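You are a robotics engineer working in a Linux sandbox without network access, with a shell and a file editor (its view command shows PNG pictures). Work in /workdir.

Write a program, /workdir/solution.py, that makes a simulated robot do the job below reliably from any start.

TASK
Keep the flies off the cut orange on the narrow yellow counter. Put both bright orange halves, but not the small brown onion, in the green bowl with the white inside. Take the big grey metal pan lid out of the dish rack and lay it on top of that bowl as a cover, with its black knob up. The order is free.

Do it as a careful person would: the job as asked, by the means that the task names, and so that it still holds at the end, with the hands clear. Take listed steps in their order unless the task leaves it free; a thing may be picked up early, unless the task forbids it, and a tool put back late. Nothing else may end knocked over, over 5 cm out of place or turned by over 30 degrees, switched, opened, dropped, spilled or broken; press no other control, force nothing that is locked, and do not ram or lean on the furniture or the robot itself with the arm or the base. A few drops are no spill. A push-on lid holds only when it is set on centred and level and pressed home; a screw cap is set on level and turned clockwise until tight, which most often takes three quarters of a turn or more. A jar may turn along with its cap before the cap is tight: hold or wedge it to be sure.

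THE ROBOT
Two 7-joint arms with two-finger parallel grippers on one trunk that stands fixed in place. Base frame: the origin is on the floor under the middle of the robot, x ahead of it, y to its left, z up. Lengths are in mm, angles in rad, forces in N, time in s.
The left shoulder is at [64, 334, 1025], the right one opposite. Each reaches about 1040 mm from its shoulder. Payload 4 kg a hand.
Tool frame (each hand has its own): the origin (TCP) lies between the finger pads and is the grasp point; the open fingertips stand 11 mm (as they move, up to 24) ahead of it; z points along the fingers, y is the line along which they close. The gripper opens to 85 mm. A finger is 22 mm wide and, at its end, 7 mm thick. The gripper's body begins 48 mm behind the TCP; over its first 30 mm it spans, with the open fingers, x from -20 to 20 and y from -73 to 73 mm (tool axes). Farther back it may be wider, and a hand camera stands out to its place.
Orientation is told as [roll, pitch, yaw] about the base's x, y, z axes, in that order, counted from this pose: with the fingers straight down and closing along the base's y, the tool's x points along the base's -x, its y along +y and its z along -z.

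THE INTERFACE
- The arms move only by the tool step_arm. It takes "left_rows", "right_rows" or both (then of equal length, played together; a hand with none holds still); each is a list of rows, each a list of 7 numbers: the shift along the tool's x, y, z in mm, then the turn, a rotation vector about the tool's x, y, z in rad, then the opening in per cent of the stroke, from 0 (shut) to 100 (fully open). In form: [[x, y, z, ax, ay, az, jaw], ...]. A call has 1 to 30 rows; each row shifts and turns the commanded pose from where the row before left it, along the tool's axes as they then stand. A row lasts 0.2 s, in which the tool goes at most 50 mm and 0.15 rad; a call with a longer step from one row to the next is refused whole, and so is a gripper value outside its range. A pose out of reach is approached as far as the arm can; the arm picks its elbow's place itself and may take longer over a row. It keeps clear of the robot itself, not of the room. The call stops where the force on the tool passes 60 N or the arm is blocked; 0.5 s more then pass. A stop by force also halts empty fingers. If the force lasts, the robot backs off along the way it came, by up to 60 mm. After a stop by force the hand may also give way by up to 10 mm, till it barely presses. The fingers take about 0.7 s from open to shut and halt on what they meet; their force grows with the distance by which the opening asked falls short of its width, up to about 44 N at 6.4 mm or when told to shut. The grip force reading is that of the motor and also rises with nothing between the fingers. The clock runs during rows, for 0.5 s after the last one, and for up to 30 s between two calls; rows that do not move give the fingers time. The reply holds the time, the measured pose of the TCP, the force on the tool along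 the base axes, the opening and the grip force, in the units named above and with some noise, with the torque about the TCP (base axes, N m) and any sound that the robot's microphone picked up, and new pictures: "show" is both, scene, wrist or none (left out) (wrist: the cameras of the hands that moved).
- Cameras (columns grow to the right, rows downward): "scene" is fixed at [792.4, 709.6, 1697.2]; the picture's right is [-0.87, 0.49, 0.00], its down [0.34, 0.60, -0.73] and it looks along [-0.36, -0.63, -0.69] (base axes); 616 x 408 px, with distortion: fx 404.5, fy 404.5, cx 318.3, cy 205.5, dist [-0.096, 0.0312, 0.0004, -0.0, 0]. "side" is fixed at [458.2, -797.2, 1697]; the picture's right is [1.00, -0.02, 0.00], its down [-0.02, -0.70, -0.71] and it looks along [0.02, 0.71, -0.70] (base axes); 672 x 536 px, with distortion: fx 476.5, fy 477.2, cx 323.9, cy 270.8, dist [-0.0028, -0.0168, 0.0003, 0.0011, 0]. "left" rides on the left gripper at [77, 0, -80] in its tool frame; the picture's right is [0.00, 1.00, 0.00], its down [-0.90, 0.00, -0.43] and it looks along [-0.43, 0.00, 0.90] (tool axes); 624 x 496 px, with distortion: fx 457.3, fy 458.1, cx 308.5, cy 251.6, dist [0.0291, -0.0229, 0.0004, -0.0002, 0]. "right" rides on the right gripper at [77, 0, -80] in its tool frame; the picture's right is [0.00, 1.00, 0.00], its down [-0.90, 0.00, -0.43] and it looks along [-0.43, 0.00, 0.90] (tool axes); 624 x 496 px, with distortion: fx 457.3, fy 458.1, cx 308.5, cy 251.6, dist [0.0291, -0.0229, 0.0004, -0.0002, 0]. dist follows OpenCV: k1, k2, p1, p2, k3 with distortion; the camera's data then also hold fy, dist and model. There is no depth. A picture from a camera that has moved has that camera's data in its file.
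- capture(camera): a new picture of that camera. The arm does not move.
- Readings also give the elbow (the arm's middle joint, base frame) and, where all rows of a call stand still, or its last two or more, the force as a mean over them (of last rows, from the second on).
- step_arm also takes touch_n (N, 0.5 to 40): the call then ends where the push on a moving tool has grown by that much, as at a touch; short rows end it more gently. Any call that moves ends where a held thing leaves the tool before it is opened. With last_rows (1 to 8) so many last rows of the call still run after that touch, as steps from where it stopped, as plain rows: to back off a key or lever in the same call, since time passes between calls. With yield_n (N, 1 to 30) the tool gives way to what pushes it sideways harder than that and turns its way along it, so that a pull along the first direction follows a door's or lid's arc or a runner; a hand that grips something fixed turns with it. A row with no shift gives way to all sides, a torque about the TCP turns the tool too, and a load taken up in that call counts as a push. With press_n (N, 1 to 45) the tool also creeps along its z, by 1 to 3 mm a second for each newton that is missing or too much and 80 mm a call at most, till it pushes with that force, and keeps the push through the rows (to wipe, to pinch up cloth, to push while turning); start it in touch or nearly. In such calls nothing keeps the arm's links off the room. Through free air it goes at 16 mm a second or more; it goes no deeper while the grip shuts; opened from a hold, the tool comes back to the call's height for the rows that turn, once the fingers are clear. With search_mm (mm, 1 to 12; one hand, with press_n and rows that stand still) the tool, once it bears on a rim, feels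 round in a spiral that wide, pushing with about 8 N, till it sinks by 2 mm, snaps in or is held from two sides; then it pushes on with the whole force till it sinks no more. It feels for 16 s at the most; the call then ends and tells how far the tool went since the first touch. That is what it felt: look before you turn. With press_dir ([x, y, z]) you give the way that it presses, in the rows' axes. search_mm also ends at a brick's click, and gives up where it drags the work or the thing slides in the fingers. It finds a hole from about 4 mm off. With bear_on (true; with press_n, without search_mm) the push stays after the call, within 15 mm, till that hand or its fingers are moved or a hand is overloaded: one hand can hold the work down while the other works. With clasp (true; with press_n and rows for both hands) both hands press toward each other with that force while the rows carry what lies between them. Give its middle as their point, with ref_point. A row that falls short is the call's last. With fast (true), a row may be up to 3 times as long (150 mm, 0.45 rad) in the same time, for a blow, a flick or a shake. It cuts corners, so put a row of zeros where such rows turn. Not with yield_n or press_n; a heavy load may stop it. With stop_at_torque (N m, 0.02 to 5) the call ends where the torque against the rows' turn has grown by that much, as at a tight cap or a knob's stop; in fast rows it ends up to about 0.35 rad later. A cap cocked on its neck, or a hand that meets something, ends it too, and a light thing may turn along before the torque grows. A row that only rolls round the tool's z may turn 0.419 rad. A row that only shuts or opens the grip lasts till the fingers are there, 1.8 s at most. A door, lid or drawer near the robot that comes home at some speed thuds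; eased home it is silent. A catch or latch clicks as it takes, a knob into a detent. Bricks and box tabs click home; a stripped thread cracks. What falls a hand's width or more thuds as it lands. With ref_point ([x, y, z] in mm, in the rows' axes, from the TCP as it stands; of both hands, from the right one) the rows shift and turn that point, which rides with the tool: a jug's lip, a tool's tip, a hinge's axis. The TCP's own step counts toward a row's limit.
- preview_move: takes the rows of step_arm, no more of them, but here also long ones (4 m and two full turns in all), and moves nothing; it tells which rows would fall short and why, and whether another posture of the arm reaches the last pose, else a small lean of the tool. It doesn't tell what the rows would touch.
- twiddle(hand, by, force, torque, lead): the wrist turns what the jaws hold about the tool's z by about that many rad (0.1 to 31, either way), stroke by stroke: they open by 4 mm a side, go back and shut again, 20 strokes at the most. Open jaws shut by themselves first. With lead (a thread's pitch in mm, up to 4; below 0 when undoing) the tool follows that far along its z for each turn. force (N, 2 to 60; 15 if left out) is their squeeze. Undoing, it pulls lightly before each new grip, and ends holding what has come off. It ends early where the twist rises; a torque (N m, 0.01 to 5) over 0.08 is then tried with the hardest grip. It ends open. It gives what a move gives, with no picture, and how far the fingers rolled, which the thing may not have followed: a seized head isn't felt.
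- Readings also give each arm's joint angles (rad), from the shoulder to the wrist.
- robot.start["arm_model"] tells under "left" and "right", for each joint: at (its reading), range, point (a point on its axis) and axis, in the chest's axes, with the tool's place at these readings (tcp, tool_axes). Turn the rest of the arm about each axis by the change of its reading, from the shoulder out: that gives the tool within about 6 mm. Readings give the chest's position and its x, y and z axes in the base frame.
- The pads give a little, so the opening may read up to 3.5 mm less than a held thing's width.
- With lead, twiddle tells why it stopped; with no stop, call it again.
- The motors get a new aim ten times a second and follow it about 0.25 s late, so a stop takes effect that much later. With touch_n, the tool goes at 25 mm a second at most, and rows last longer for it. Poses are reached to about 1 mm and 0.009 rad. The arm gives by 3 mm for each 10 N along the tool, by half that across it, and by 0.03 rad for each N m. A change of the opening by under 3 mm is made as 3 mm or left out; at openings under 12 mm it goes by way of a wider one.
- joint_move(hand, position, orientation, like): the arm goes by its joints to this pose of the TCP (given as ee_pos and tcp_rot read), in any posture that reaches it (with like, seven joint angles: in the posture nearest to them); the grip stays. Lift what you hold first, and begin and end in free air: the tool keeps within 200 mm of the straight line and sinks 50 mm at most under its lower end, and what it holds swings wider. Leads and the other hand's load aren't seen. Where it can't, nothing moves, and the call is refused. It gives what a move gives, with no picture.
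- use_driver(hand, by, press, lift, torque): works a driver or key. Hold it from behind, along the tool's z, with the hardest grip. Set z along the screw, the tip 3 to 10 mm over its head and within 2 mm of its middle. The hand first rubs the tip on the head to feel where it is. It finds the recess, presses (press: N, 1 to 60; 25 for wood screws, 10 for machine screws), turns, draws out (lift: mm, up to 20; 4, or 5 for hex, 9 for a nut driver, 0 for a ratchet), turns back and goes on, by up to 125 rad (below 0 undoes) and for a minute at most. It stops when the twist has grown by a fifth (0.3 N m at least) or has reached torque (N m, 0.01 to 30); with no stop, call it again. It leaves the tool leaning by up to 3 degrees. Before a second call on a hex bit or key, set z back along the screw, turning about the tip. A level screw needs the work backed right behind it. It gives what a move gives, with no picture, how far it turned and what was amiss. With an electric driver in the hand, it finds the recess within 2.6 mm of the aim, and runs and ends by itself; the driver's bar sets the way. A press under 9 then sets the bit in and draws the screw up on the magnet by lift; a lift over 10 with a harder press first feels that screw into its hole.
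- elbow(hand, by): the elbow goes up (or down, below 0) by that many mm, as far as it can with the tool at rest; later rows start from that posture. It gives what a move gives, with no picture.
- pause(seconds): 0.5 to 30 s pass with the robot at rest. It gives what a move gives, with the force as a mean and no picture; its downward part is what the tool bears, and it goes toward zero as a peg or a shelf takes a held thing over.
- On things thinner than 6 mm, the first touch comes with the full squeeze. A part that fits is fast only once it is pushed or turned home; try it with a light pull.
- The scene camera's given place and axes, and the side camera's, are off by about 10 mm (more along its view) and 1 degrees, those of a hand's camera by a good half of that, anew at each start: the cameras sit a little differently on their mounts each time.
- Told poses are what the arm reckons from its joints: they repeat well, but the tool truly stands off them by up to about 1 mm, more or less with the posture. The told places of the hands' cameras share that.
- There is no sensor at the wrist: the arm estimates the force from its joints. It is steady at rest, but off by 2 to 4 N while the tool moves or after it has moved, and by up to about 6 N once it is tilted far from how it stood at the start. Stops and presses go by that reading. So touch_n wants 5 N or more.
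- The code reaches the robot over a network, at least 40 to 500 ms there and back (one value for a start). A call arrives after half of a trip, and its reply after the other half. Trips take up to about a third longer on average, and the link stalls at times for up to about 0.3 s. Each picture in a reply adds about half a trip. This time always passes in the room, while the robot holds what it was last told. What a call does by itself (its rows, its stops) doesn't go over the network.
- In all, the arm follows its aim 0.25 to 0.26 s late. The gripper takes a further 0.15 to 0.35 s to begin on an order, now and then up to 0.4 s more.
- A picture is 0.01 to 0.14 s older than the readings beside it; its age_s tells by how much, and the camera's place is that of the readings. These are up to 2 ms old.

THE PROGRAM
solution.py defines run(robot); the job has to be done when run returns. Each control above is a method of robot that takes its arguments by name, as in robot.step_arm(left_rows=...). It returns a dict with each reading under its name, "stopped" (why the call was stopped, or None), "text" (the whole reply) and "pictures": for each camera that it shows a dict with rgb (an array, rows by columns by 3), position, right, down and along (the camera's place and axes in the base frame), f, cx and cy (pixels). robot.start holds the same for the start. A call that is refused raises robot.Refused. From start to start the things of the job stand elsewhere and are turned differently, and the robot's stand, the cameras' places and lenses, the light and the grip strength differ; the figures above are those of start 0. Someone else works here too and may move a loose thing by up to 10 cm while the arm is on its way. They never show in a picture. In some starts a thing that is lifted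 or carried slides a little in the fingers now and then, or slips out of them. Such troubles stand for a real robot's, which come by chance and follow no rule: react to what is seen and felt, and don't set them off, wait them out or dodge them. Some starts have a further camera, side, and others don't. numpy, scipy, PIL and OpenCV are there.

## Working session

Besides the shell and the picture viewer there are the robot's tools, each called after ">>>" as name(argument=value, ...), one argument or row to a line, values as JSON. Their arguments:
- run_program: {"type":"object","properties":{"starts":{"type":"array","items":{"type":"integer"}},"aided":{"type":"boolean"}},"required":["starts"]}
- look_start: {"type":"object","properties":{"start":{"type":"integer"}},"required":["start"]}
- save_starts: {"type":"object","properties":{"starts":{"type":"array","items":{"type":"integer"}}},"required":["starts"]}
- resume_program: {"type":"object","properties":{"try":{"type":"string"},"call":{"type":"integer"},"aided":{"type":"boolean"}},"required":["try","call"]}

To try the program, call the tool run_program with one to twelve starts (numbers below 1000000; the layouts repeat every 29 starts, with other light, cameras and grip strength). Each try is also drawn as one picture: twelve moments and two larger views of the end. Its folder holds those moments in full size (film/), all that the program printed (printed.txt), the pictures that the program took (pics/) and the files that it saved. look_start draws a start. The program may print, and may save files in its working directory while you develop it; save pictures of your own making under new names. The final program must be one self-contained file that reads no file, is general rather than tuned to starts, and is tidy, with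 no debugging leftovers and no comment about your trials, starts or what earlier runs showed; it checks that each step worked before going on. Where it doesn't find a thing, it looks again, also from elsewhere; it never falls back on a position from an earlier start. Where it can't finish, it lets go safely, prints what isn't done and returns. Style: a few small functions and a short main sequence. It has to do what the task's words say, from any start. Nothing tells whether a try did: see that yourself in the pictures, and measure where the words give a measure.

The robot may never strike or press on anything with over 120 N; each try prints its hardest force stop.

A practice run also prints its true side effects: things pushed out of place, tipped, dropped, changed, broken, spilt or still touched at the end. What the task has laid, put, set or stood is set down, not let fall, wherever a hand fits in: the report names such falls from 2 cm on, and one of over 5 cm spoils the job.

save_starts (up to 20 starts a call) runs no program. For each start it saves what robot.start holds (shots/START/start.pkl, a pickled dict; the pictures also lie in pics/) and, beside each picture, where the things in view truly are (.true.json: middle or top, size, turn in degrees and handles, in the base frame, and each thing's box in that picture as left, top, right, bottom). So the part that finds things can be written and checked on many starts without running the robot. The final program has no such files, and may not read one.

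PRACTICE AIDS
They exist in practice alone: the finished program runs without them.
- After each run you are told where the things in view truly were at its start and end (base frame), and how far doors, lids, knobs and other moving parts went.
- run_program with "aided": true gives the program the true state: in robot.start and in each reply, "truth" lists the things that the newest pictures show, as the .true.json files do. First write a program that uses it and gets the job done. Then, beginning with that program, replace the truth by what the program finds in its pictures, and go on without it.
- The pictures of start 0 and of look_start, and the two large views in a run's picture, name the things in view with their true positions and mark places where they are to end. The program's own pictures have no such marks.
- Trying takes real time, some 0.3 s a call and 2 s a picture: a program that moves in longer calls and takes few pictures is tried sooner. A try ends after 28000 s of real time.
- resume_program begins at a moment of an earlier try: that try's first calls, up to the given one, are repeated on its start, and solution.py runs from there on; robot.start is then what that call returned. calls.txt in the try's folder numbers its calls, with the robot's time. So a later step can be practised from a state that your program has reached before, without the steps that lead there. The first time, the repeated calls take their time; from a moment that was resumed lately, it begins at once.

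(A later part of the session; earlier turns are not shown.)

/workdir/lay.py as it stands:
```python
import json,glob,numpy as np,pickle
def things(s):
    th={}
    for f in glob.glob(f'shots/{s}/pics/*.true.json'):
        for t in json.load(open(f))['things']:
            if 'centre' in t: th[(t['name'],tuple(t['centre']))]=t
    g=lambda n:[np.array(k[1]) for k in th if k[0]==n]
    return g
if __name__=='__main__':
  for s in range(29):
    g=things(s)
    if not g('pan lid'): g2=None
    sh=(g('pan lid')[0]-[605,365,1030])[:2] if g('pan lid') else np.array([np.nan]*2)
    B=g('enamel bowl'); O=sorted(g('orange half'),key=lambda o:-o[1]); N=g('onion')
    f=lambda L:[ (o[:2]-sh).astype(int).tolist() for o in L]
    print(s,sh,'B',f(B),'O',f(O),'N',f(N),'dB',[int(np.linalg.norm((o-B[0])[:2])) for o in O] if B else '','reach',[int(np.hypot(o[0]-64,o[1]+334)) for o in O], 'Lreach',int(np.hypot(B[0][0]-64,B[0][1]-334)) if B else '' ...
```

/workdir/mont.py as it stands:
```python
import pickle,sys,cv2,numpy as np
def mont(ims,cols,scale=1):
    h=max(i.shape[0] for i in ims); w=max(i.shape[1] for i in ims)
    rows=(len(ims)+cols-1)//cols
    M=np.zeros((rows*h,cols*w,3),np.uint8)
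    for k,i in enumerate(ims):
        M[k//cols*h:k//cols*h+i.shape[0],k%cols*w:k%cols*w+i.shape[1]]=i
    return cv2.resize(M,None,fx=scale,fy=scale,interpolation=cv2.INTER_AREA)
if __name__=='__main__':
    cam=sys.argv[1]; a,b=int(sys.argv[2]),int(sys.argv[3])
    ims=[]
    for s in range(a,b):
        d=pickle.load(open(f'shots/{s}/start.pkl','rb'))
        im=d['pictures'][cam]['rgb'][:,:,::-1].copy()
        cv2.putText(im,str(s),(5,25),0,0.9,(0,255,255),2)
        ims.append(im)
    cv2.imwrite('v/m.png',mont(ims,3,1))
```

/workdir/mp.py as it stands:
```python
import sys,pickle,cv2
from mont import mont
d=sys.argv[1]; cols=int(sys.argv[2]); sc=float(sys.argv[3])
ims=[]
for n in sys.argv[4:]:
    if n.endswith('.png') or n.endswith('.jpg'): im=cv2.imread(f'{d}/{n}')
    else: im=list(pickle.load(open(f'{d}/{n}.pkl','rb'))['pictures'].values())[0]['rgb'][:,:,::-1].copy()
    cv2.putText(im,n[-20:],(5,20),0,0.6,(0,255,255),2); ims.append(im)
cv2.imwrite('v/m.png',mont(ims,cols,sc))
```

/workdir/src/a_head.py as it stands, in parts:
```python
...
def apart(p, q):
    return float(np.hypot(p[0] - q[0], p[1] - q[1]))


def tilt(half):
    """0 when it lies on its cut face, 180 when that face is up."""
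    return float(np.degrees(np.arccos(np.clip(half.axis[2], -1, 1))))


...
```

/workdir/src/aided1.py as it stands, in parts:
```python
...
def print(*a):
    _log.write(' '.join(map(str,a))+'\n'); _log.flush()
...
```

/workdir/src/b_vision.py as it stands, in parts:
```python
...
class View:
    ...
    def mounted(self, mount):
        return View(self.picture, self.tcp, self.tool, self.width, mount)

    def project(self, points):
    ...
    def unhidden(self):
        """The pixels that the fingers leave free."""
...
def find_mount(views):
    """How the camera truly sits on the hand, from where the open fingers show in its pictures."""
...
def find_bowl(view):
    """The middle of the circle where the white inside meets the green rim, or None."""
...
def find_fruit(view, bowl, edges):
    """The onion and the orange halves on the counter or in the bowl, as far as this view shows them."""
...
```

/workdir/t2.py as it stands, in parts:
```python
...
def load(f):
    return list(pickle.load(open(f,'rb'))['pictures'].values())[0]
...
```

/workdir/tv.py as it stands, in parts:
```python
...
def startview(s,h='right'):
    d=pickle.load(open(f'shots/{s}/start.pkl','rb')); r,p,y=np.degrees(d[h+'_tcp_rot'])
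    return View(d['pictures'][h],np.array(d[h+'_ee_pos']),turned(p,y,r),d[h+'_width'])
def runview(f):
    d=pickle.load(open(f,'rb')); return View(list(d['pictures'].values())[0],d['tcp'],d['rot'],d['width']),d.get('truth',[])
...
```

View /workdir/start0/pics/000_side.png

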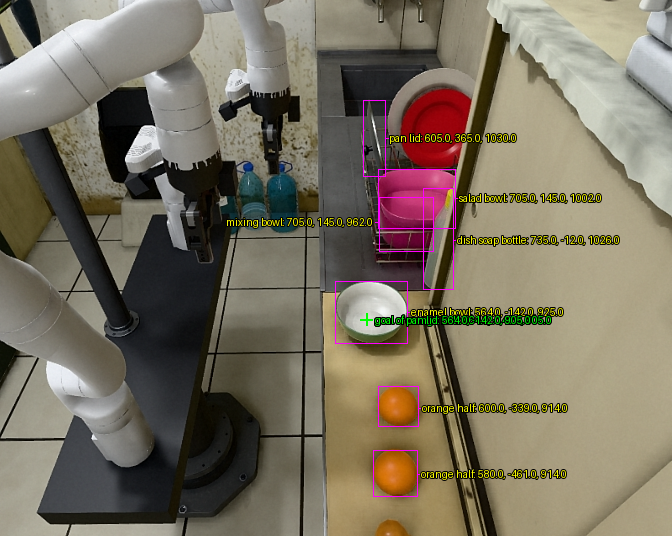

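```bash
cd /workdir; python3 mp.py runs/014_start15 4 0.62 p02_survey p03_survey p04_survey p05_pre p06_held p07_flipped p10_flipped p11_pre2 p13_in p20_pre2 p21_over p22_in p23_watch p24_rack p25_knob1 p26_knob2; cut -c1-260 runs/014_start15/log.txt | head -60
```

```text
  left move [ 400.  334. 1200.] 0 35 err [0.  0.5 0.7] 0.2  F [1.5, -0.8, 0.5] w 85.3 0.1 q [0.3, 0.1, 0.4, 1.3, -0.0, 1.8, 2.6] t 2.2
  right home [ 399.9 -334.1 1199.6] -34.205580369310155 [-0.009, 0.075, 0.009, 1.288, 0.0, 1.777, 2.562] None
  right move [ 530. -139. 1175.] 0 -15 err [ 0.7 -1.4  1. ] 0.4  F [0.7, 0.5, 1.7] w 85.3 0.0 q [0.3, 0.5, -0.2, 0.7, 0.1, 1.9, 2.4] t 11.4
  right move [ 539. -372. 1175.] 0 -42 err [ 0.5  1.7 -0.5] 0.1  F [0.7, 2.3, 0.1] w 85.3 0.0 q [-0.1, 0.4, -0.0, 0.9, 0.0, 1.8, 2.5] t 14.3
  right move [ 554. -612. 1175.] 0 -67 err [-1.6  0.7 -1.4] 1.1  F [0.1, 2.2, 1.4] w 85.3 0.1 q [-0.5, 0.7, -0.1, 0.3, 0.1, 2.0, 2.5] t 16.7
     T enam [630, -105, 925] t0 top61 | onio [613, -510, 921] t0 top51 | oran [592, -362, 914] t0 top38 | oran [691, -450, 914] t0 top38 | pan  [655, 415, 1030] t105 top261
 plan [ 591. -361.  916.] (-32, 310) clear 66.3 cost 0.2
  right move [ 591. -361. 1006.] -32 310 err [-1.2 -1.3  2.5] 0.9  F [0.0, 1.9, 1.8] w 85.3 0.0 q [0.1, 0.4, -0.1, 1.7, 0.7, 0.9, 1.7] t 20.2
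  right move [ 591. -361.  946.] -32 310 err [0.2 0.6 0. ] 0.4  F [-1.2, 0.3, 0.8] w 85.3 0.1 q [0.2, 0.5, -0.0, 1.8, 0.7, 0.8, 1.5] t 22.5
  right move [ 591. -361.  916.] -32 310 err [-0.3  0.5 -0.2] 0.5  F [0.1, 2.3, -1.3] w 85.3 0.0 q [0.2, 0.5, -0.0, 1.8, 0.8, 0.7, 1.4] t 23.9
  right jaws 64.0 64.3 0.3 [0.0, 2.2, -0.3] None
  right move [ 591. -361.  976.] -32 310 err [-0.3  0.  -0.2] 0.4  F [0.7, 1.2, 0.2] w 64.3 0.0 q [0.2, 0.4, -0.1, 1.7, 0.7, 0.9, 1.6] t 27.0
 plan [ 575. -308.  934.] (65, 270) clear 27.5 cost 2.0
  right move [ 575. -308.  979.] 65 270 err [ 0.3  0.4 -0.4] 0.3  F [0.3, -0.5, 2.6] w 63.9 0.1 q [-0.7, 0.9, -0.5, 1.3, -0.7, 1.5, 2.2] t 31.6
     T enam [630, -105, 925] t0 top61 | onio [613, -510, 921] t0 top51 | oran [676, -319, 914] t0 top38 | oran [691, -450, 914] t0 top38 | pan  [655, 415, 1030] t105 top261
  right move [ 575. -308.  934.] 65 270 err [0.4 0.1 0. ] 0.4  F [1.1, -0.4, 1.8] w 63.9 0.0 q [-0.7, 1.0, -0.5, 1.3, -0.7, 1.4, 2.2] t 33.6
     T enam [630, -105, 925] t0 top61 | onio [613, -510, 921] t0 top51 | oran [676, -319, 914] t0 top38 | oran [691, -450, 914] t0 top38 | pan  [655, 415, 1030] t105 top261
  right jaws 85.0 85.3 0.0 [1.2, -0.1, 1.7] None
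     T enam [630, -105, 925] t0 top61 | onio [613, -510, 921] t0 top51 | oran [676, -319, 914] t0 top38 | oran [691, -450, 914] t0 top38 | pan  [655, 415, 1030] t105 top261
  right move [ 575. -335.  956.] 65 -90 err [ 0.5 -0.3 -0. ] 0.1  F [1.2, 0.2, 1.0] w 85.3 0.1 q [-0.7, 1.0, -0.5, 1.3, -0.6, 1.5, 2.2] t 37.2
     T enam [630, -105, 925] t0 top61 | onio [613, -510, 921] t0 top51 | oran [676, -319, 914] t0 top38 | oran [691, -450, 914] t0 top38 | pan  [655, 415, 1030] t105 top261
  right move [ 575. -353. 1035.] 65 -90 err [-0.4  0.5 -0.5] 0.1  F [1.9, -0.8, 1.1] w 85.3 0.1 q [-0.8, 0.9, -0.5, 1.2, -0.7, 1.6, 2.1] t 38.8
     T enam [630, -105, 925] t0 top61 | onio [613, -510, 921] t0 top51 | oran [676, -319, 914] t0 top38 | oran [691, -450, 914] t0 top38 | pan  [655, 415, 1030] t105 top261
rest [ 575. -337.  895.]
  right move [ 571. -334. 1065.] 0 -35 err [-0.2  0.4  0.7] 0.3  F [1.3, 2.5, 0.8] w 85.3 0.1 q [-0.2, 0.5, -0.4, 1.1, 0.2, 1.5, 2.4] t 42.0
     T enam [630, -105, 925] t0 top61 | onio [613, -510, 921] t0 top51 | oran [676, -319, 914] t0 top38 | oran [691, -450, 914] t0 top38 | pan  [655, 415, 1030] t105 top261
 plan [ 674. -318.  916.] (-32, 330) clear -5.5 cost 0.9
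  right move [ 674. -318. 1006.] -32 330 err [-0.4 -0.7 -0.6] 0.6  F [0.1, 1.1, 0.7] w 85.3 0.0 q [0.0, 0.5, -0.2, 1.5, 0.7, 0.8, 2.0] t 44.7
  right move [ 674. -318.  946.] -32 330 err [ 1.2 -0.3 -0.2] 0.2  F [0.3, 1.6, 0.9] w 85.3 0.2 q [0.1, 0.6, -0.2, 1.6, 0.8, 0.7, 1.9] t 46.0
  right move [ 674. -318.  916.] -32 330 err [-1.  -0.1  0.1] 0.2  F [1.2, 2.1, -0.6] w 85.3 0.0 q [0.1, 0.6, -0.1, 1.6, 0.8, 0.6, 1.8] t 47.4
  right jaws 64.0 68.0 9.7 [-0.1, 1.9, 2.3] None
  right move [ 674. -318.  976.] -32 330 err [-0.5 -0.1 -0.9] 0.2  F [0.3, 0.8, -2.0] w 67.3 7.7 q [0.1, 0.5, -0.2, 1.6, 0.7, 0.8, 1.9] t 50.6
 plan [ 575. -291.  934.] (65, 270) clear 33.1 cost 4.9
  right move [ 575. -291.  979.] 65 270 err [ 1.   0.9 -1.2] 0.3  F [1.6, -1.7, 0.8] w 67.3 6.9 q [-0.7, 0.9, -0.6, 1.4, -0.6, 1.4, 2.1] t 55.5
     T enam [630, -105, 925] t0 top61 | onio [613, -510, 921] t0 top51 | oran [576, -285, 974] t96 top127 | oran [691, -450, 914] t0 top38 | pan  [655, 415, 1030] t105 top261
  right move [ 575. -291.  934.] 65 270 err [ 0.3  1.1 16.8] 0.7 stopped in row 5 (right hand): the held thing left the tool; the commanded pose  F [1.5, -0.6, 2.6] w 65.3 2.3 q [-0.7, 1.0, -0.6, 1.4, -0.6, 1.3, 2.2] t 57.4
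     T enam [630, -105, 925] t0 top61 | onio [613, -510, 921] t0 top51 | oran [575, -286, 926] t104 top77 | oran [691, -450, 914] t0 top38 | pan  [655, 415, 1030] t105 top261
  right jaws 85.0 85.3 0.1 [1.2, -0.4, 1.5] None
     T enam [630, -105, 925] t0 top61 | onio [613, -510, 921] t0 top51 | oran [575, -286, 926] t104 top77 | oran [691, -450, 914] t0 top38 | pan  [655, 415, 1030] t105 top261
  right move [ 575. -319.  957.] 65 -89 err [-0.6  0.3 -0.4] 0.1  F [1.2, -0.1, 0.7] w 85.3 0.0 q [-0.8, 1.0, -0.6, 1.3, -0.6, 1.4, 2.1] t 61.4
     T enam [630, -105, 925] t0 top61 | onio [613, -510, 921] t0 top51 | oran [575, -286, 926] t104 top77 | oran [691, -450, 914] t0 top38 | pan  [655, 415, 1030] t105 top261
  right move [ 575. -337. 1035.] 65 -89 err [0.4 0.4 0.9] 0.2  F [2.0, 0.0, 1.6] w 85.3 0.1 q [-0.8, 0.9, -0.6, 1.2, -0.6, 1.6, 2.0] t 63.0
     T enam [630, -105, 925] t0 top61 | onio [613, -510, 921] t0 top51 | oran [575, -286, 926] t104 top77 | oran [691, -450, 914] t0 top38 | pan  [655, 415, 1030] t105 top261
rest [ 575. -319.  895.]
  right move [ 570. -316. 1065.] 0 -33 err [ 0.3 -1.1  0.1] 0.3  F [1.0, -0.1, 0.4] w 85.3 0.1 q [-0.3, 0.5, -0.5, 1.1, 0.3, 1.5, 2.3] t 66.2
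     T enam [630, -105, 925] t0 top61 | onio [613, -510, 921] t0 top51 | oran [575, -286, 926] t104 top77 | oran [691, -450, 914] t0 top38 | pan  [655, 415, 1030] t105 top261
 plan [ 575. -286.  936.] (0, 330) clear 46.9 cost 0.1
  right move [ 575. -286. 1026.] 0 330 err [-0.7  1.  -1. ] 0.3  F [1.4, 1.8, 0.6] w 85.3 0.1 q [-0.2, 0.6, -0.5, 1.2, 0.3, 1.4, 2.3] t 67.4
  right move [ 575. -286.  961.] 0 330 err [0.5 0.2 0.3] 0.4  F [0.4, 2.3, 0.7] w 85.3 0.1 q [-0.2, 0.6, -0.5, 1.4, 0.3, 1.2, 2.3] t 68.9
  right move [ 575. -286.  936.] 0 330 err [-0.1 -0.2 -0.3] 0.2  F [0.6, 1.6, 1.6] w 85.3 0.1 q [-0.2, 0.6, -0.5, 1.4, 0.3, 1.2, 2.3] t 70.3
  right jaws 64.0 63.9 0.1 [0.3, 1.4, 1.2] None
  right move [ 575. -286. 1011.] 0 330 err [ 0.2 -0.4  0.2] 0.4  F [1.5, 0.2, -1.3] w 63.9 0.1 q [-0.2, 0.6, -0.5, 1.3, 0.3, 1.4, 2.3] t 73.5
 plan [ 618. -127.  944.] (0, 240) clear 12.3 cost 3.0
  right move [ 618. -127. 1014.] 0 240 err [ 0.6 -0.3 -1.1] 0.5  F [0.8, 0.8, 0.1] w 63.9 0.0 q [0.3, 0.7, -0.2, 0.9, 0.1, 1.5, 0.6] t 76.8
     T enam [0, 0, 30] t0 top61 | onio [-17, -405, 26] t0 top51 | oran [-55, -181, 31] t104 top77 | oran [61, -345, 19] t0 top38 | pan  [25, 520, 135] t105 top261
  right move [ 618. -127.  974.] 0 240 err [0.2 0.2 0.4] 0.2  F [0.7, 1.5, 0.7] w 63.9 0.1 q [0.3, 0.7, -0.2, 1.0, 0.1, 1.4, 0.6] t 78.1
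     T enam [0, 0, 30] t0 top61 | onio [-17, -405, 26] t0 top51 | oran [-55, -181, 31] t104 top77 | oran [61, -345, 19] t0 top38 | pan  [25, 520, 135] t105 top261
  right move [ 618. -127.  964.] 0 240 err [ 0.3  0.1 -0.8] 0.2  F [0.2, 1.6, 1.7] w 63.9 0.1 q [0.3, 0.8, -0.2, 1.0, 0.1, 1.4, 0.6] t 79.3
     T enam [0, 0, 30] t0 top61 | onio [-17, -405, 26] t0 top51 | oran [-55, -181, 31] t104 top77 | oran [61, -345, 19] t0 top38 | pan  [25, 520, 135] t105 top261
  right move [ 618. -127.  954.] 0 240 err [-0.3  0.2  1.1] 0.3  F [0.2, 1.8, -0.1] w 63.9 0.0 q [0.3, 0.8, -0.2, 1.0, 0.1, 1.4, 0.6] t 80.3
```

View /workdir/v/m.png

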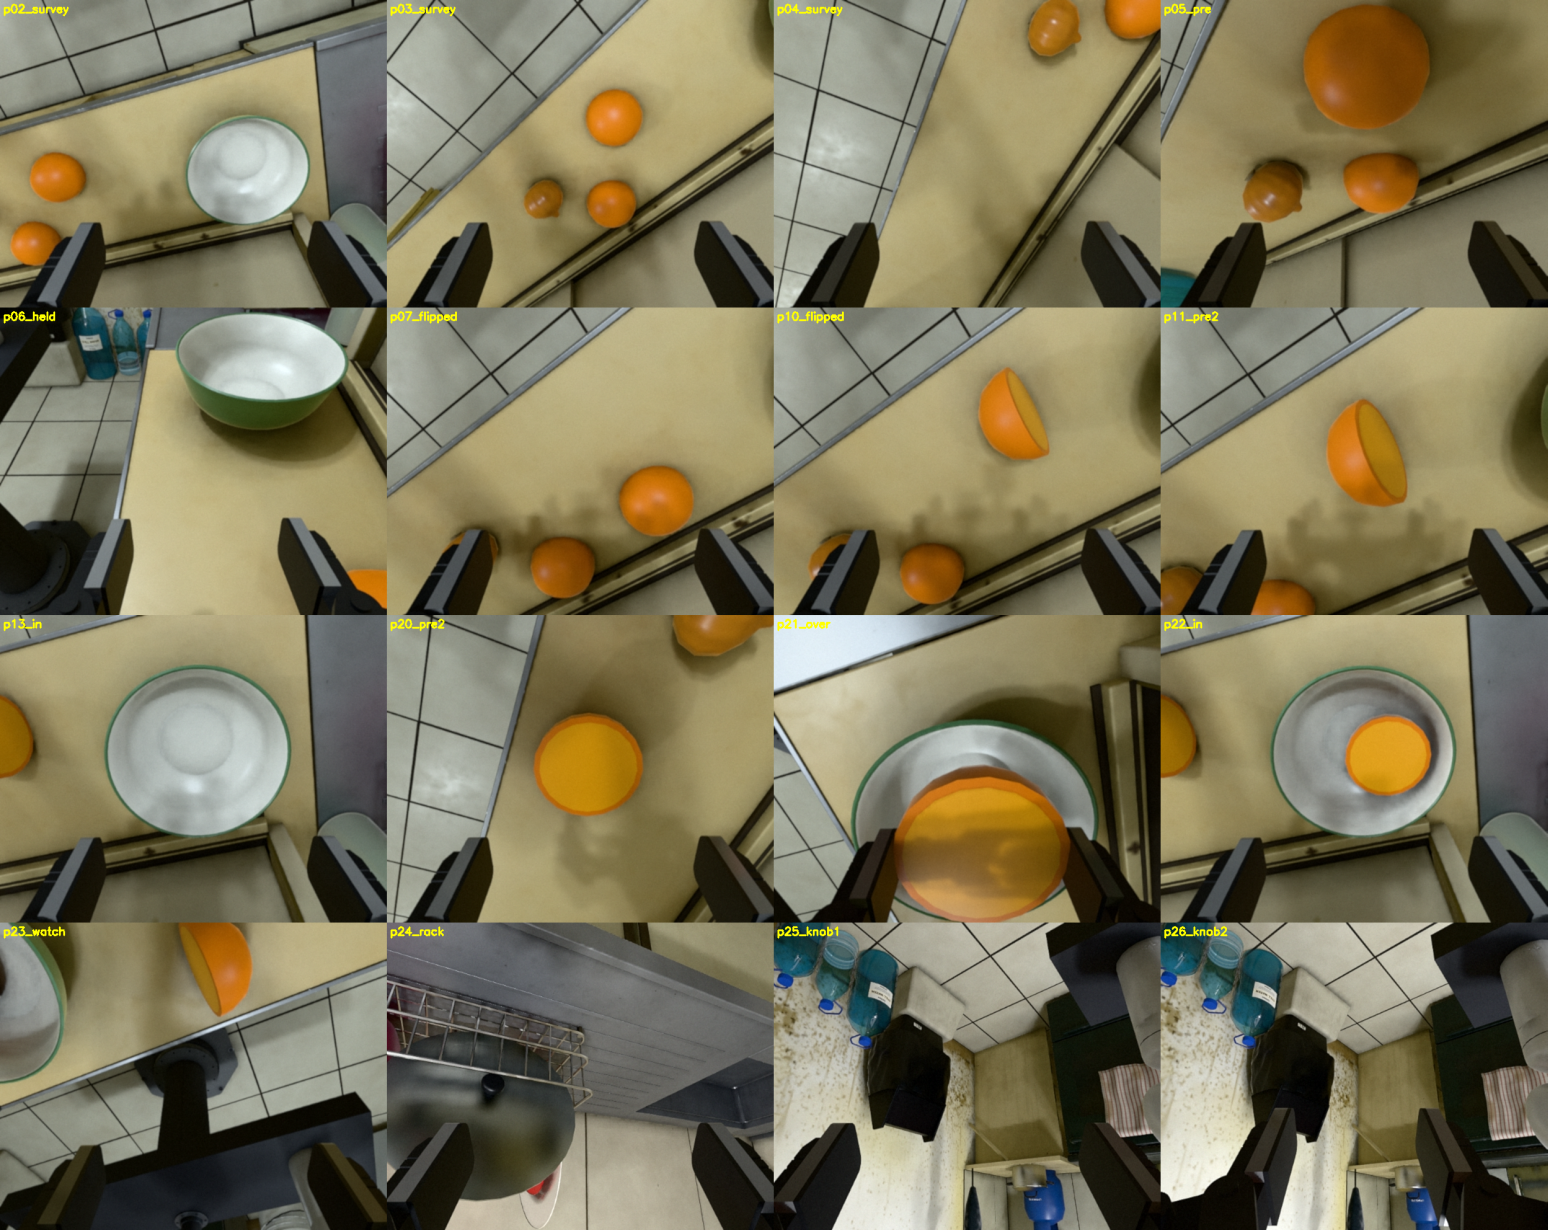

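```bash
cd /workdir; cat > tv2.py <<'E'
from tv import *
import tv
d=sys.argv[1]
fs=sorted(glob.glob(d+'/p*.pkl'))
vs=[runview(f) for f in fs]
sv=[v for (v,T),f in zip(vs,fs) if 'survey' in f]
m=find_mount(sv); print(m)
B=None
for f,(v,T) in zip(fs,vs):
    if any(k in f for k in('cal','rack','knob','end')): continue
    v=v.mounted(m); t0=time.time(); b=find_bowl(v)
    Bt=[t['centre'] for t in T if t['name']=='enamel bowl']
    if b is not None: B=b
    out=[]
    for fr in find_fruit(v,B,(513,733)):
        t=min([t for t in T if t['name'] in('orange half','onion')],key=lambda t:apart(t['centre'],fr.centre))
        c=fr.centre+(fr.axis*18.5 if fr.kind=='half' else 0)
        out.append(f"{fr.kind[0]}/{t['name'][:3]} t{tilt(fr):.0f}/{t['tilt']} {np.round(c-t['centre'],1)} {fr.seen:.2f} |")
    print(f.split('/')[-1][:-4],'B',None if b is None else np.round((b-Bt[0])[:2],1),*out,round(time.time()-t0,1))
E
python3 tv2.py runs/014_start15; python3 - <<'E'
import pickle
d=pickle.load(open('/workdir/runs/014_start15/p11_pre2.pkl','rb'))
for t in d['truth']: print(t)
d=pickle.load(open('/workdir/runs/014_start15/p24_rack.pkl','rb'))
for t in d['truth']: 
    if t['name']=='pan lid': print(t)
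E
```

```text
[ 4.0106369  -7.01169931 -1.26312355  0.01044474]
p02_survey B [1.6 0.2] h/ora t0/0 [ 1.3 -0.8  0.5] 1.08 | h/ora t0/0 [ 0.9 -0.1  0.5] 0.43 | 0.3
p03_survey B None h/ora t9/0 [-2.1  0.9  4.9] 0.97 | h/ora t0/0 [ 0.9 -0.8  0.5] 0.95 | o/oni t0/0 [-1.8  1.4  0. ] 0.62 | 0.4
p04_survey B None o/oni t0/0 [-1.  -1.5  0. ] 0.59 | h/ora t0/0 [ 0.7 -0.7  0.5] 0.44 | 0.3
p05_pre B None h/ora t0/0 [0.3 0.1 0.5] 0.93 | h/ora t0/0 [0.5 0.  0.5] 0.85 | o/oni t0/0 [-9.2  5.6  0. ] 0.49 | 0.7
p06_held B [-1.9 -2. ] 0.1
p07_flipped B None h/ora t0/0 [ 1.2 -1.1  0.5] 0.97 | h/ora t0/0 [-0.2 -0.7  0.5] 0.72 | 0.3
p08_pre B None h/ora t0/0 [ 0.2 -0.3  0.5] 0.95 | h/ora t0/0 [-0.2 -0.7  0.5] 0.81 | 0.3
p09_held B [-1.6 -1.7] h/ora t95/96 [ 11.5   8.2 -16.6] 0.71 | 0.4
p10_flipped B None h/ora t0/0 [-1.3  0.7  0.5] 0.72 | h/ora t93/104 [-2.5 -0.9  5.2] 0.64 | 0.5
p11_pre2 B None h/ora t105/104 [-0.5 -0.6  1. ] 0.91 | 0.4
p12_over B [-1.4  0.6] h/ora t40/104 [3.4 8.  7. ] 0.48 | 0.2
p13_in B [0.6 0. ] h/ora t0/104 [  9.7 -10.5 -11.5] 0.39 | 0.2
p14_pre B None h/ora t0/0 [-0.4  0.   0.5] 0.74 | o/oni t0/0 [-7.3  5.   0. ] 0.38 | 0.3
p15_held B None h/ora t0/0 [-1.5  0.2  0.5] 0.86 | o/ora t0/104 [ 1.2  3.7 -5. ] 0.70 | o/oni t0/0 [-2.4 -1.9  0. ] 0.64 | 0.4
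p16_flipped B None h/ora t0/0 [-1.4  0.1  0.5] 0.92 | o/oni t0/0 [-2.6 -1.6  0. ] 0.60 | o/ora t0/104 [ 3.6 -1.7 -5. ] 0.44 | 0.4
p17_pre B None h/ora t0/0 [0.9 0.9 0.5] 0.84 | 0.2
p18_held B None h/ora t174/97 [ 10.5 -16.7 -34. ] 0.66 | 0.2
p19_flipped B None h/ora t45/180 [-6.2 10.9 23. ] 1.05 | o/oni t0/0 [-7.1 -1.   0. ] 0.47 | 0.5
p20_pre2 B None h/ora t47/180 [-5.9 11.9 21.6] 1.05 | h/oni t39/0 [-3.4  9.9 11.6] 0.38 | 0.6
p21_over B [-1.   1.1] o/ora t0/180 [-22.5 -31.5 -69. ] 0.53 | h/ora t129/180 [ 17.9 -22.  -27. ] 0.45 | 0.3
p22_in B [ 0.8 -0.3] h/ora t177/180 [ 2.6  0.3 -3. ] 1.06 | h/ora t108/104 [ 0.4 -0.9  0.4] 0.54 | 0.3
p23_watch B [-0.8  0.6] h/ora t88/104 [2.3 0.4 6.4] 0.65 | 0.3
p27_hover B [-0.7  0.7] h/ora t104/104 [1.4 0.9 1.6] 0.64 | 0.3
{'name': 'orange half', 'centre': [575.0, -286.0, 926.0], 'size': [74.0, 74.0, 38.0], 'yaw': 1.0, 'tilt': 104, 'foot_top_z': [880.0, 972.0]}
{'name': 'enamel bowl', 'centre': [630.0, -105.0, 925.0], 'size': [150.0, 146.0, 61.0], 'yaw': 85.0, 'tilt': 0, 'foot_top_z': [895.0, 956.0]}
{'name': 'orange half', 'centre': [691.0, -450.0, 914.0], 'size': [74.0, 74.0, 38.0], 'yaw': 178.0, 'tilt': 0, 'foot_top_z': [895.0, 933.0]}
{'name': 'pan lid', 'centre': [655.0, 415.0, 1030.0], 'size': [250.0, 250.0, 45.0], 'yaw': 180.0, 'tilt': 105, 'foot_top_z': [903.0, 1156.0], 'handles': [[638.0, 415.0, 1025.0]]}
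{'name': 'onion', 'centre': [613.0, -510.0, 921.0], 'size': [56.0, 59.0, 51.0], 'yaw': 0.0, 'tilt': 0, 'foot_top_z': [895.0, 946.0]}
{'name': 'left hutch door', 'centre': [776.0, -353.0, 1199.0], 'handles': [[772.0, -100.0, 1210.0]], 'moves': 'slides', 'axis': [0.0, -1.0, 0.0], 'now': 0.0, 'shut_open': [0.0, 500.0]}
{'name': 'dish soap bottle', 'centre': [785.0, 38.0, 1026.0], 'size': [66.0, 66.0, 262.0], 'yaw': 0.0, 'tilt': 0, 'foot_top_z': [895.0, 1157.0]}
{'name': 'salad bowl', 'centre': [755.0, 195.0, 1002.0], 'size': [208.0, 207.0, 71.0], 'yaw': 0.0, 'tilt': 0, 'foot_top_z': [967.0, 1037.0]}
{'name': 'pan lid', 'centre': [655.0, 415.0, 1030.0], 'size': [250.0, 250.0, 45.0], 'yaw': 180.0, 'tilt': 105, 'foot_top_z': [903.0, 1156.0], 'handles': [[638.0, 415.0, 1025.0]]}
```

```bash
cd /workdir; cat > t5.py <<'E'
from tv import *
def stats(v,c,r):
    p=v.project(np.array(c,float)); d=np.linalg.norm(c-v.origin); R=r*v.focal[0]/d
    m=np.zeros(v.rgb.shape[:2],np.uint8); cv2.circle(m,(int(p[0]),int(p[1])),int(R),1,-1); m&=v.unhidden()
    if m.sum()<0.5*np.pi*R*R: return None
    r_,g,b=v.rgb[m>0].T
    return np.round([np.median(r_),np.median((g-b)/(r_-b+1e-3))*100,np.median(b/(r_+1))*100]).astype(int).tolist()
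for s in range(40):
    g=things(s); v=startview(s); v=v.mounted(find_mount([v]))
    o=[stats(v,c,20) for c in g('onion')]
    if any(o): print(s,'onion',o,'half',[stats(v,c,25) for c in g('orange half')])
fs=sorted(glob.glob('runs/014_start15/p*.pkl')); m=np.array([4,-7,-1.26,.0104])
for f in fs:
    v,T=runview(f); v=v.mounted(m)
    print(f[-14:],[(t['name'][:3],t['tilt'],stats(v,np.array(t['centre']),20)) for t in T if t['name'] in('onion','orange half') and stats(v,np.array(t['centre']),20)])
E
python3 t5.py
```

```text
2 onion [[179, 55, 15]] half [None, [236, 51, 8]]
8 onion [[165, 55, 14]] half [[218, 47, 14], [217, 50, 8]]
14 onion [[184, 58, 17]] half [[243, 53, 11], None]
27 onion [[124, 60, 8]] half [[203, 54, 6], [151, 54, 2]]
29 onion [[141, 54, 14]] half [[196, 51, 5], None]
31 onion [[202, 54, 13]] half [None, [255, 50, 11]]
33 onion [[140, 55, 10]] half [[218, 50, 8], [171, 51, 2]]
15/p01_cal.pkl []
p02_survey.pkl [('ora', 0, [207, 52, 12])]
p03_survey.pkl [('ora', 0, [225, 51, 14]), ('ora', 0, [182, 54, 5]), ('oni', 0, [136, 59, 9])]
p04_survey.pkl [('oni', 0, [170, 59, 15])]
15/p05_pre.pkl [('ora', 0, [128, 53, 2]), ('ora', 0, [167, 53, 6]), ('oni', 0, [131, 59, 7])]
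5/p06_held.pkl []
07_flipped.pkl [('ora', 0, [202, 53, 9]), ('ora', 0, [147, 53, 3])]
15/p08_pre.pkl [('ora', 0, [142, 54, 2]), ('ora', 0, [173, 53, 6])]
5/p09_held.pkl [('ora', 96, [155, 54, 2])]
10_flipped.pkl [('ora', 104, [213, 53, 12]), ('ora', 0, [142, 54, 2])]
5/p11_pre2.pkl [('ora', 104, [206, 54, 9])]
5/p12_over.pkl []
t15/p13_in.pkl []
15/p14_pre.pkl [('ora', 0, [135, 54, 2]), ('oni', 0, [101, 59, 3])]
5/p15_held.pkl [('ora', 104, [159, 53, 2]), ('ora', 0, [194, 54, 6]), ('oni', 0, [135, 60, 8])]
16_flipped.pkl [('ora', 0, [187, 54, 6]), ('oni', 0, [144, 60, 10])]
15/p17_pre.pkl [('ora', 0, [217, 53, 10])]
5/p18_held.pkl [('ora', 97, [153, 55, 2])]
19_flipped.pkl [('ora', 180, [184, 69, 5]), ('oni', 0, [155, 59, 15])]
5/p20_pre2.pkl [('ora', 180, [192, 69, 5])]
5/p21_over.pkl [('ora', 180, [165, 66, 14])]
t15/p22_in.pkl [('ora', 180, [225, 67, 14])]
/p23_watch.pkl [('ora', 104, [178, 54, 3])]
5/p24_rack.pkl []
/p25_knob1.pkl []
/p26_knob2.pkl []
/p27_hover.pkl [('ora', 104, [180, 54, 3])]
15/p28_end.pkl [('ora', 180, [212, 65, 8])]
15/p29_end.pkl [('ora', 104, [179, 55, 3])]
```

```bash
cd /workdir; python3 - <<'E'
import pickle,glob,cv2,numpy as np
from mont import mont
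ims=[]
for f in sorted(glob.glob('runs/004_start0/*.pkl'))+sorted(glob.glob('runs/011_start0/*.pkl'))+['runs/014_start15/p24_rack.pkl','runs/014_start15/p01_cal.pkl']:
    d=pickle.load(open(f,'rb'))
    if 'pictures' not in d: print(f,list(d)[:8]); continue
    for k,p in d['pictures'].items():
        if k=='left':
            im=p['rgb'][:,:,::-1].copy(); cv2.putText(im,f[5:8]+f.split('/')[-1],(5,20),0,0.7,(0,255,255),2); ims.append(im)
            print(f,np.round(p['position']),np.round(p['along'],2),[k for k in d if k not in('pictures','text','truth')][:4])
cv2.imwrite('v/m.png',mont(ims,4,0.62))
E
cat runs/011_start0/solution.py | tail -40
```

```text
runs/004_start0/a0.pkl [ 394.  364. 1051.] [ 1.    0.   -0.08] ['stopped', 'taken']
runs/004_start0/a1.pkl [ 450.  365. 1019.] [ 1.    0.   -0.08] ['stopped', 'taken']
runs/004_start0/a10.pkl [ 554. -134. 1118.] [ 0.24 -0.23 -0.94] ['stopped', 'taken']
runs/004_start0/a11.pkl [ 555. -134. 1118.] [ 0.24 -0.23 -0.94] ['stopped', 'taken']
runs/004_start0/a12.pkl [ 514.  -94. 1175.] [ 0.24 -0.23 -0.94] ['stopped', 'taken']
runs/004_start0/a2.pkl [ 472.  365. 1007.] [ 1.    0.   -0.08] ['stopped', 'taken']
runs/004_start0/a3.pkl [ 472.  365. 1007.] [ 1.    0.   -0.08] ['stopped', 'taken']
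runs/004_start0/a4.pkl [ 467.  365. 1027.] [ 1.    0.   -0.08] ['stopped', 'taken']
runs/004_start0/a5.pkl [ 432.  366. 1157.] [ 1.   -0.01 -0.08] ['stopped', 'taken']
runs/004_start0/a6.pkl [ 364.  334. 1173.] [ 1.    0.   -0.08] ['stopped', 'taken']
runs/004_start0/a7.pkl [ 499.  152. 1311.] [ 0.24 -0.23 -0.94] ['stopped', 'taken']
runs/004_start0/a8.pkl [ 557. -133. 1216.] [ 0.24 -0.23 -0.94] ['stopped', 'taken']
runs/004_start0/a9.pkl [ 555. -133. 1127.] [ 0.24 -0.23 -0.94] ['stopped', 'taken']
runs/011_start0/a0.pkl [ 411.  366. 1117.] [ 0.91  0.   -0.42] ['stopped', 'taken']
runs/011_start0/a3.pkl [ 469.  365. 1047.] [ 0.91  0.01 -0.41] ['stopped', 'taken']
runs/014_start15/p24_rack.pkl [ 300.  373. 1162.] [ 0.82  0.39 -0.42] ['stopped', 'taken', 'width', 'tcp']
runs/014_start15/p01_cal.pkl [ 337.  291. 1280.] [ 0.35  0.25 -0.9 ] ['stopped', 'taken', 'width', 'tcp']
    t=min([t for t in r['truth'] if t['name']=='orange half'],key=lambda t:np.linalg.norm(np.array(t['centre'])-R.p))
    print('   held',np.round(R.R.T@(np.array(t['centre'])-R.p),1),t['tilt'])
def run(robot):
    robot.start=robot.pause(seconds=.5)
    R=Arm(robot,'right'); R.jaw=64/.85
    L=Arm(robot,'left'); L.jaw=60
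    B=np.array([561,-139,925]); C=np.array([10.8,0,20.8])
    K=np.array([588,365,1025.])
    G=rpy(0,d(-40),0); off=np.array([0,0,-14.5])
    tcp=K+G@off
    L.go(tcp-G[:,2]*90,G); L.pic('a0')
    L.go(tcp,G,step=10,touch_n=8)
    L.grip(0); tr(L.pic('a3'),'pan lid')
    L.go(L.p+[-5,0,20],G,step=5)
    tr(L.go(L.p+[-35,0,130],G,step=20),'pan lid')
    tr(L.go([470,K[1]-30,1200],G,step=20),'pan lid')
    az=np.arctan2(B[1]-334,B[0]-64)
    PL=rpy(0,d(45),az+np.pi)
    L.go([480,250,1200],PL,step=20,turn=.1); tr(L.pic('s7','side'),'pan lid')
    robot.pause(seconds=.5)
    # second flip
    P=rpy(0,d(55),d(-160)); u=np.array([np.cos(d(20)),np.sin(d(20)),0])
    R.update(robot.pause(seconds=.5))
    R.go([520,-230,1050],rpy(0,0,d(-160)))
    tcp=np.r_[B[:2],895+62]+u*45-P@C
    R.go(tcp+[0,0,50],P); print('   ',state(R.pic('b'),B))
    r=R.go(tcp+[0,0,10],P,step=10); print('   ',state(r,B))
    r=R.go(tcp,P,step=3); print('   ',state(r,B))
    r=R.grip(76/.85); print('   ',state(r,B)); watch(robot,B,3,.5)
    r=R.go(R.p+[0,0,70],P,step=10); print('   ',state(r,B))
    R.go(np.r_[B[:2],1080]+[-60,-20,0],rpy(0,0,d(-40))); print('   ',state(R.pic('m0'),B))
    R.go([400,-450,1150],rpy(0,0,d(-45)))
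    o=PL@off
    L.update(robot.pause(seconds=.5))
    L.go(np.r_[B[:2],1100]+o,PL,step=30); print('   ',state(L.pic('s8','side'),B))
    r=L.go(np.r_[B[:2],1030]+o,PL,step=20); print('   ',state(r,B))
    r=L.go(np.r_[B[:2],1010]+o,PL,step=5); print('   ',state(r,B))
    r=L.go(np.r_[B[:2],985]+o,PL,step=3,touch_n=8); print('   ',state(r,B))
    r=L.grip(60); print('   ',state(r,B))
    L.go(L.p-PL[:,2]*80,PL,step=20); print('   ',state(L.pic('s12','side'),B))
```

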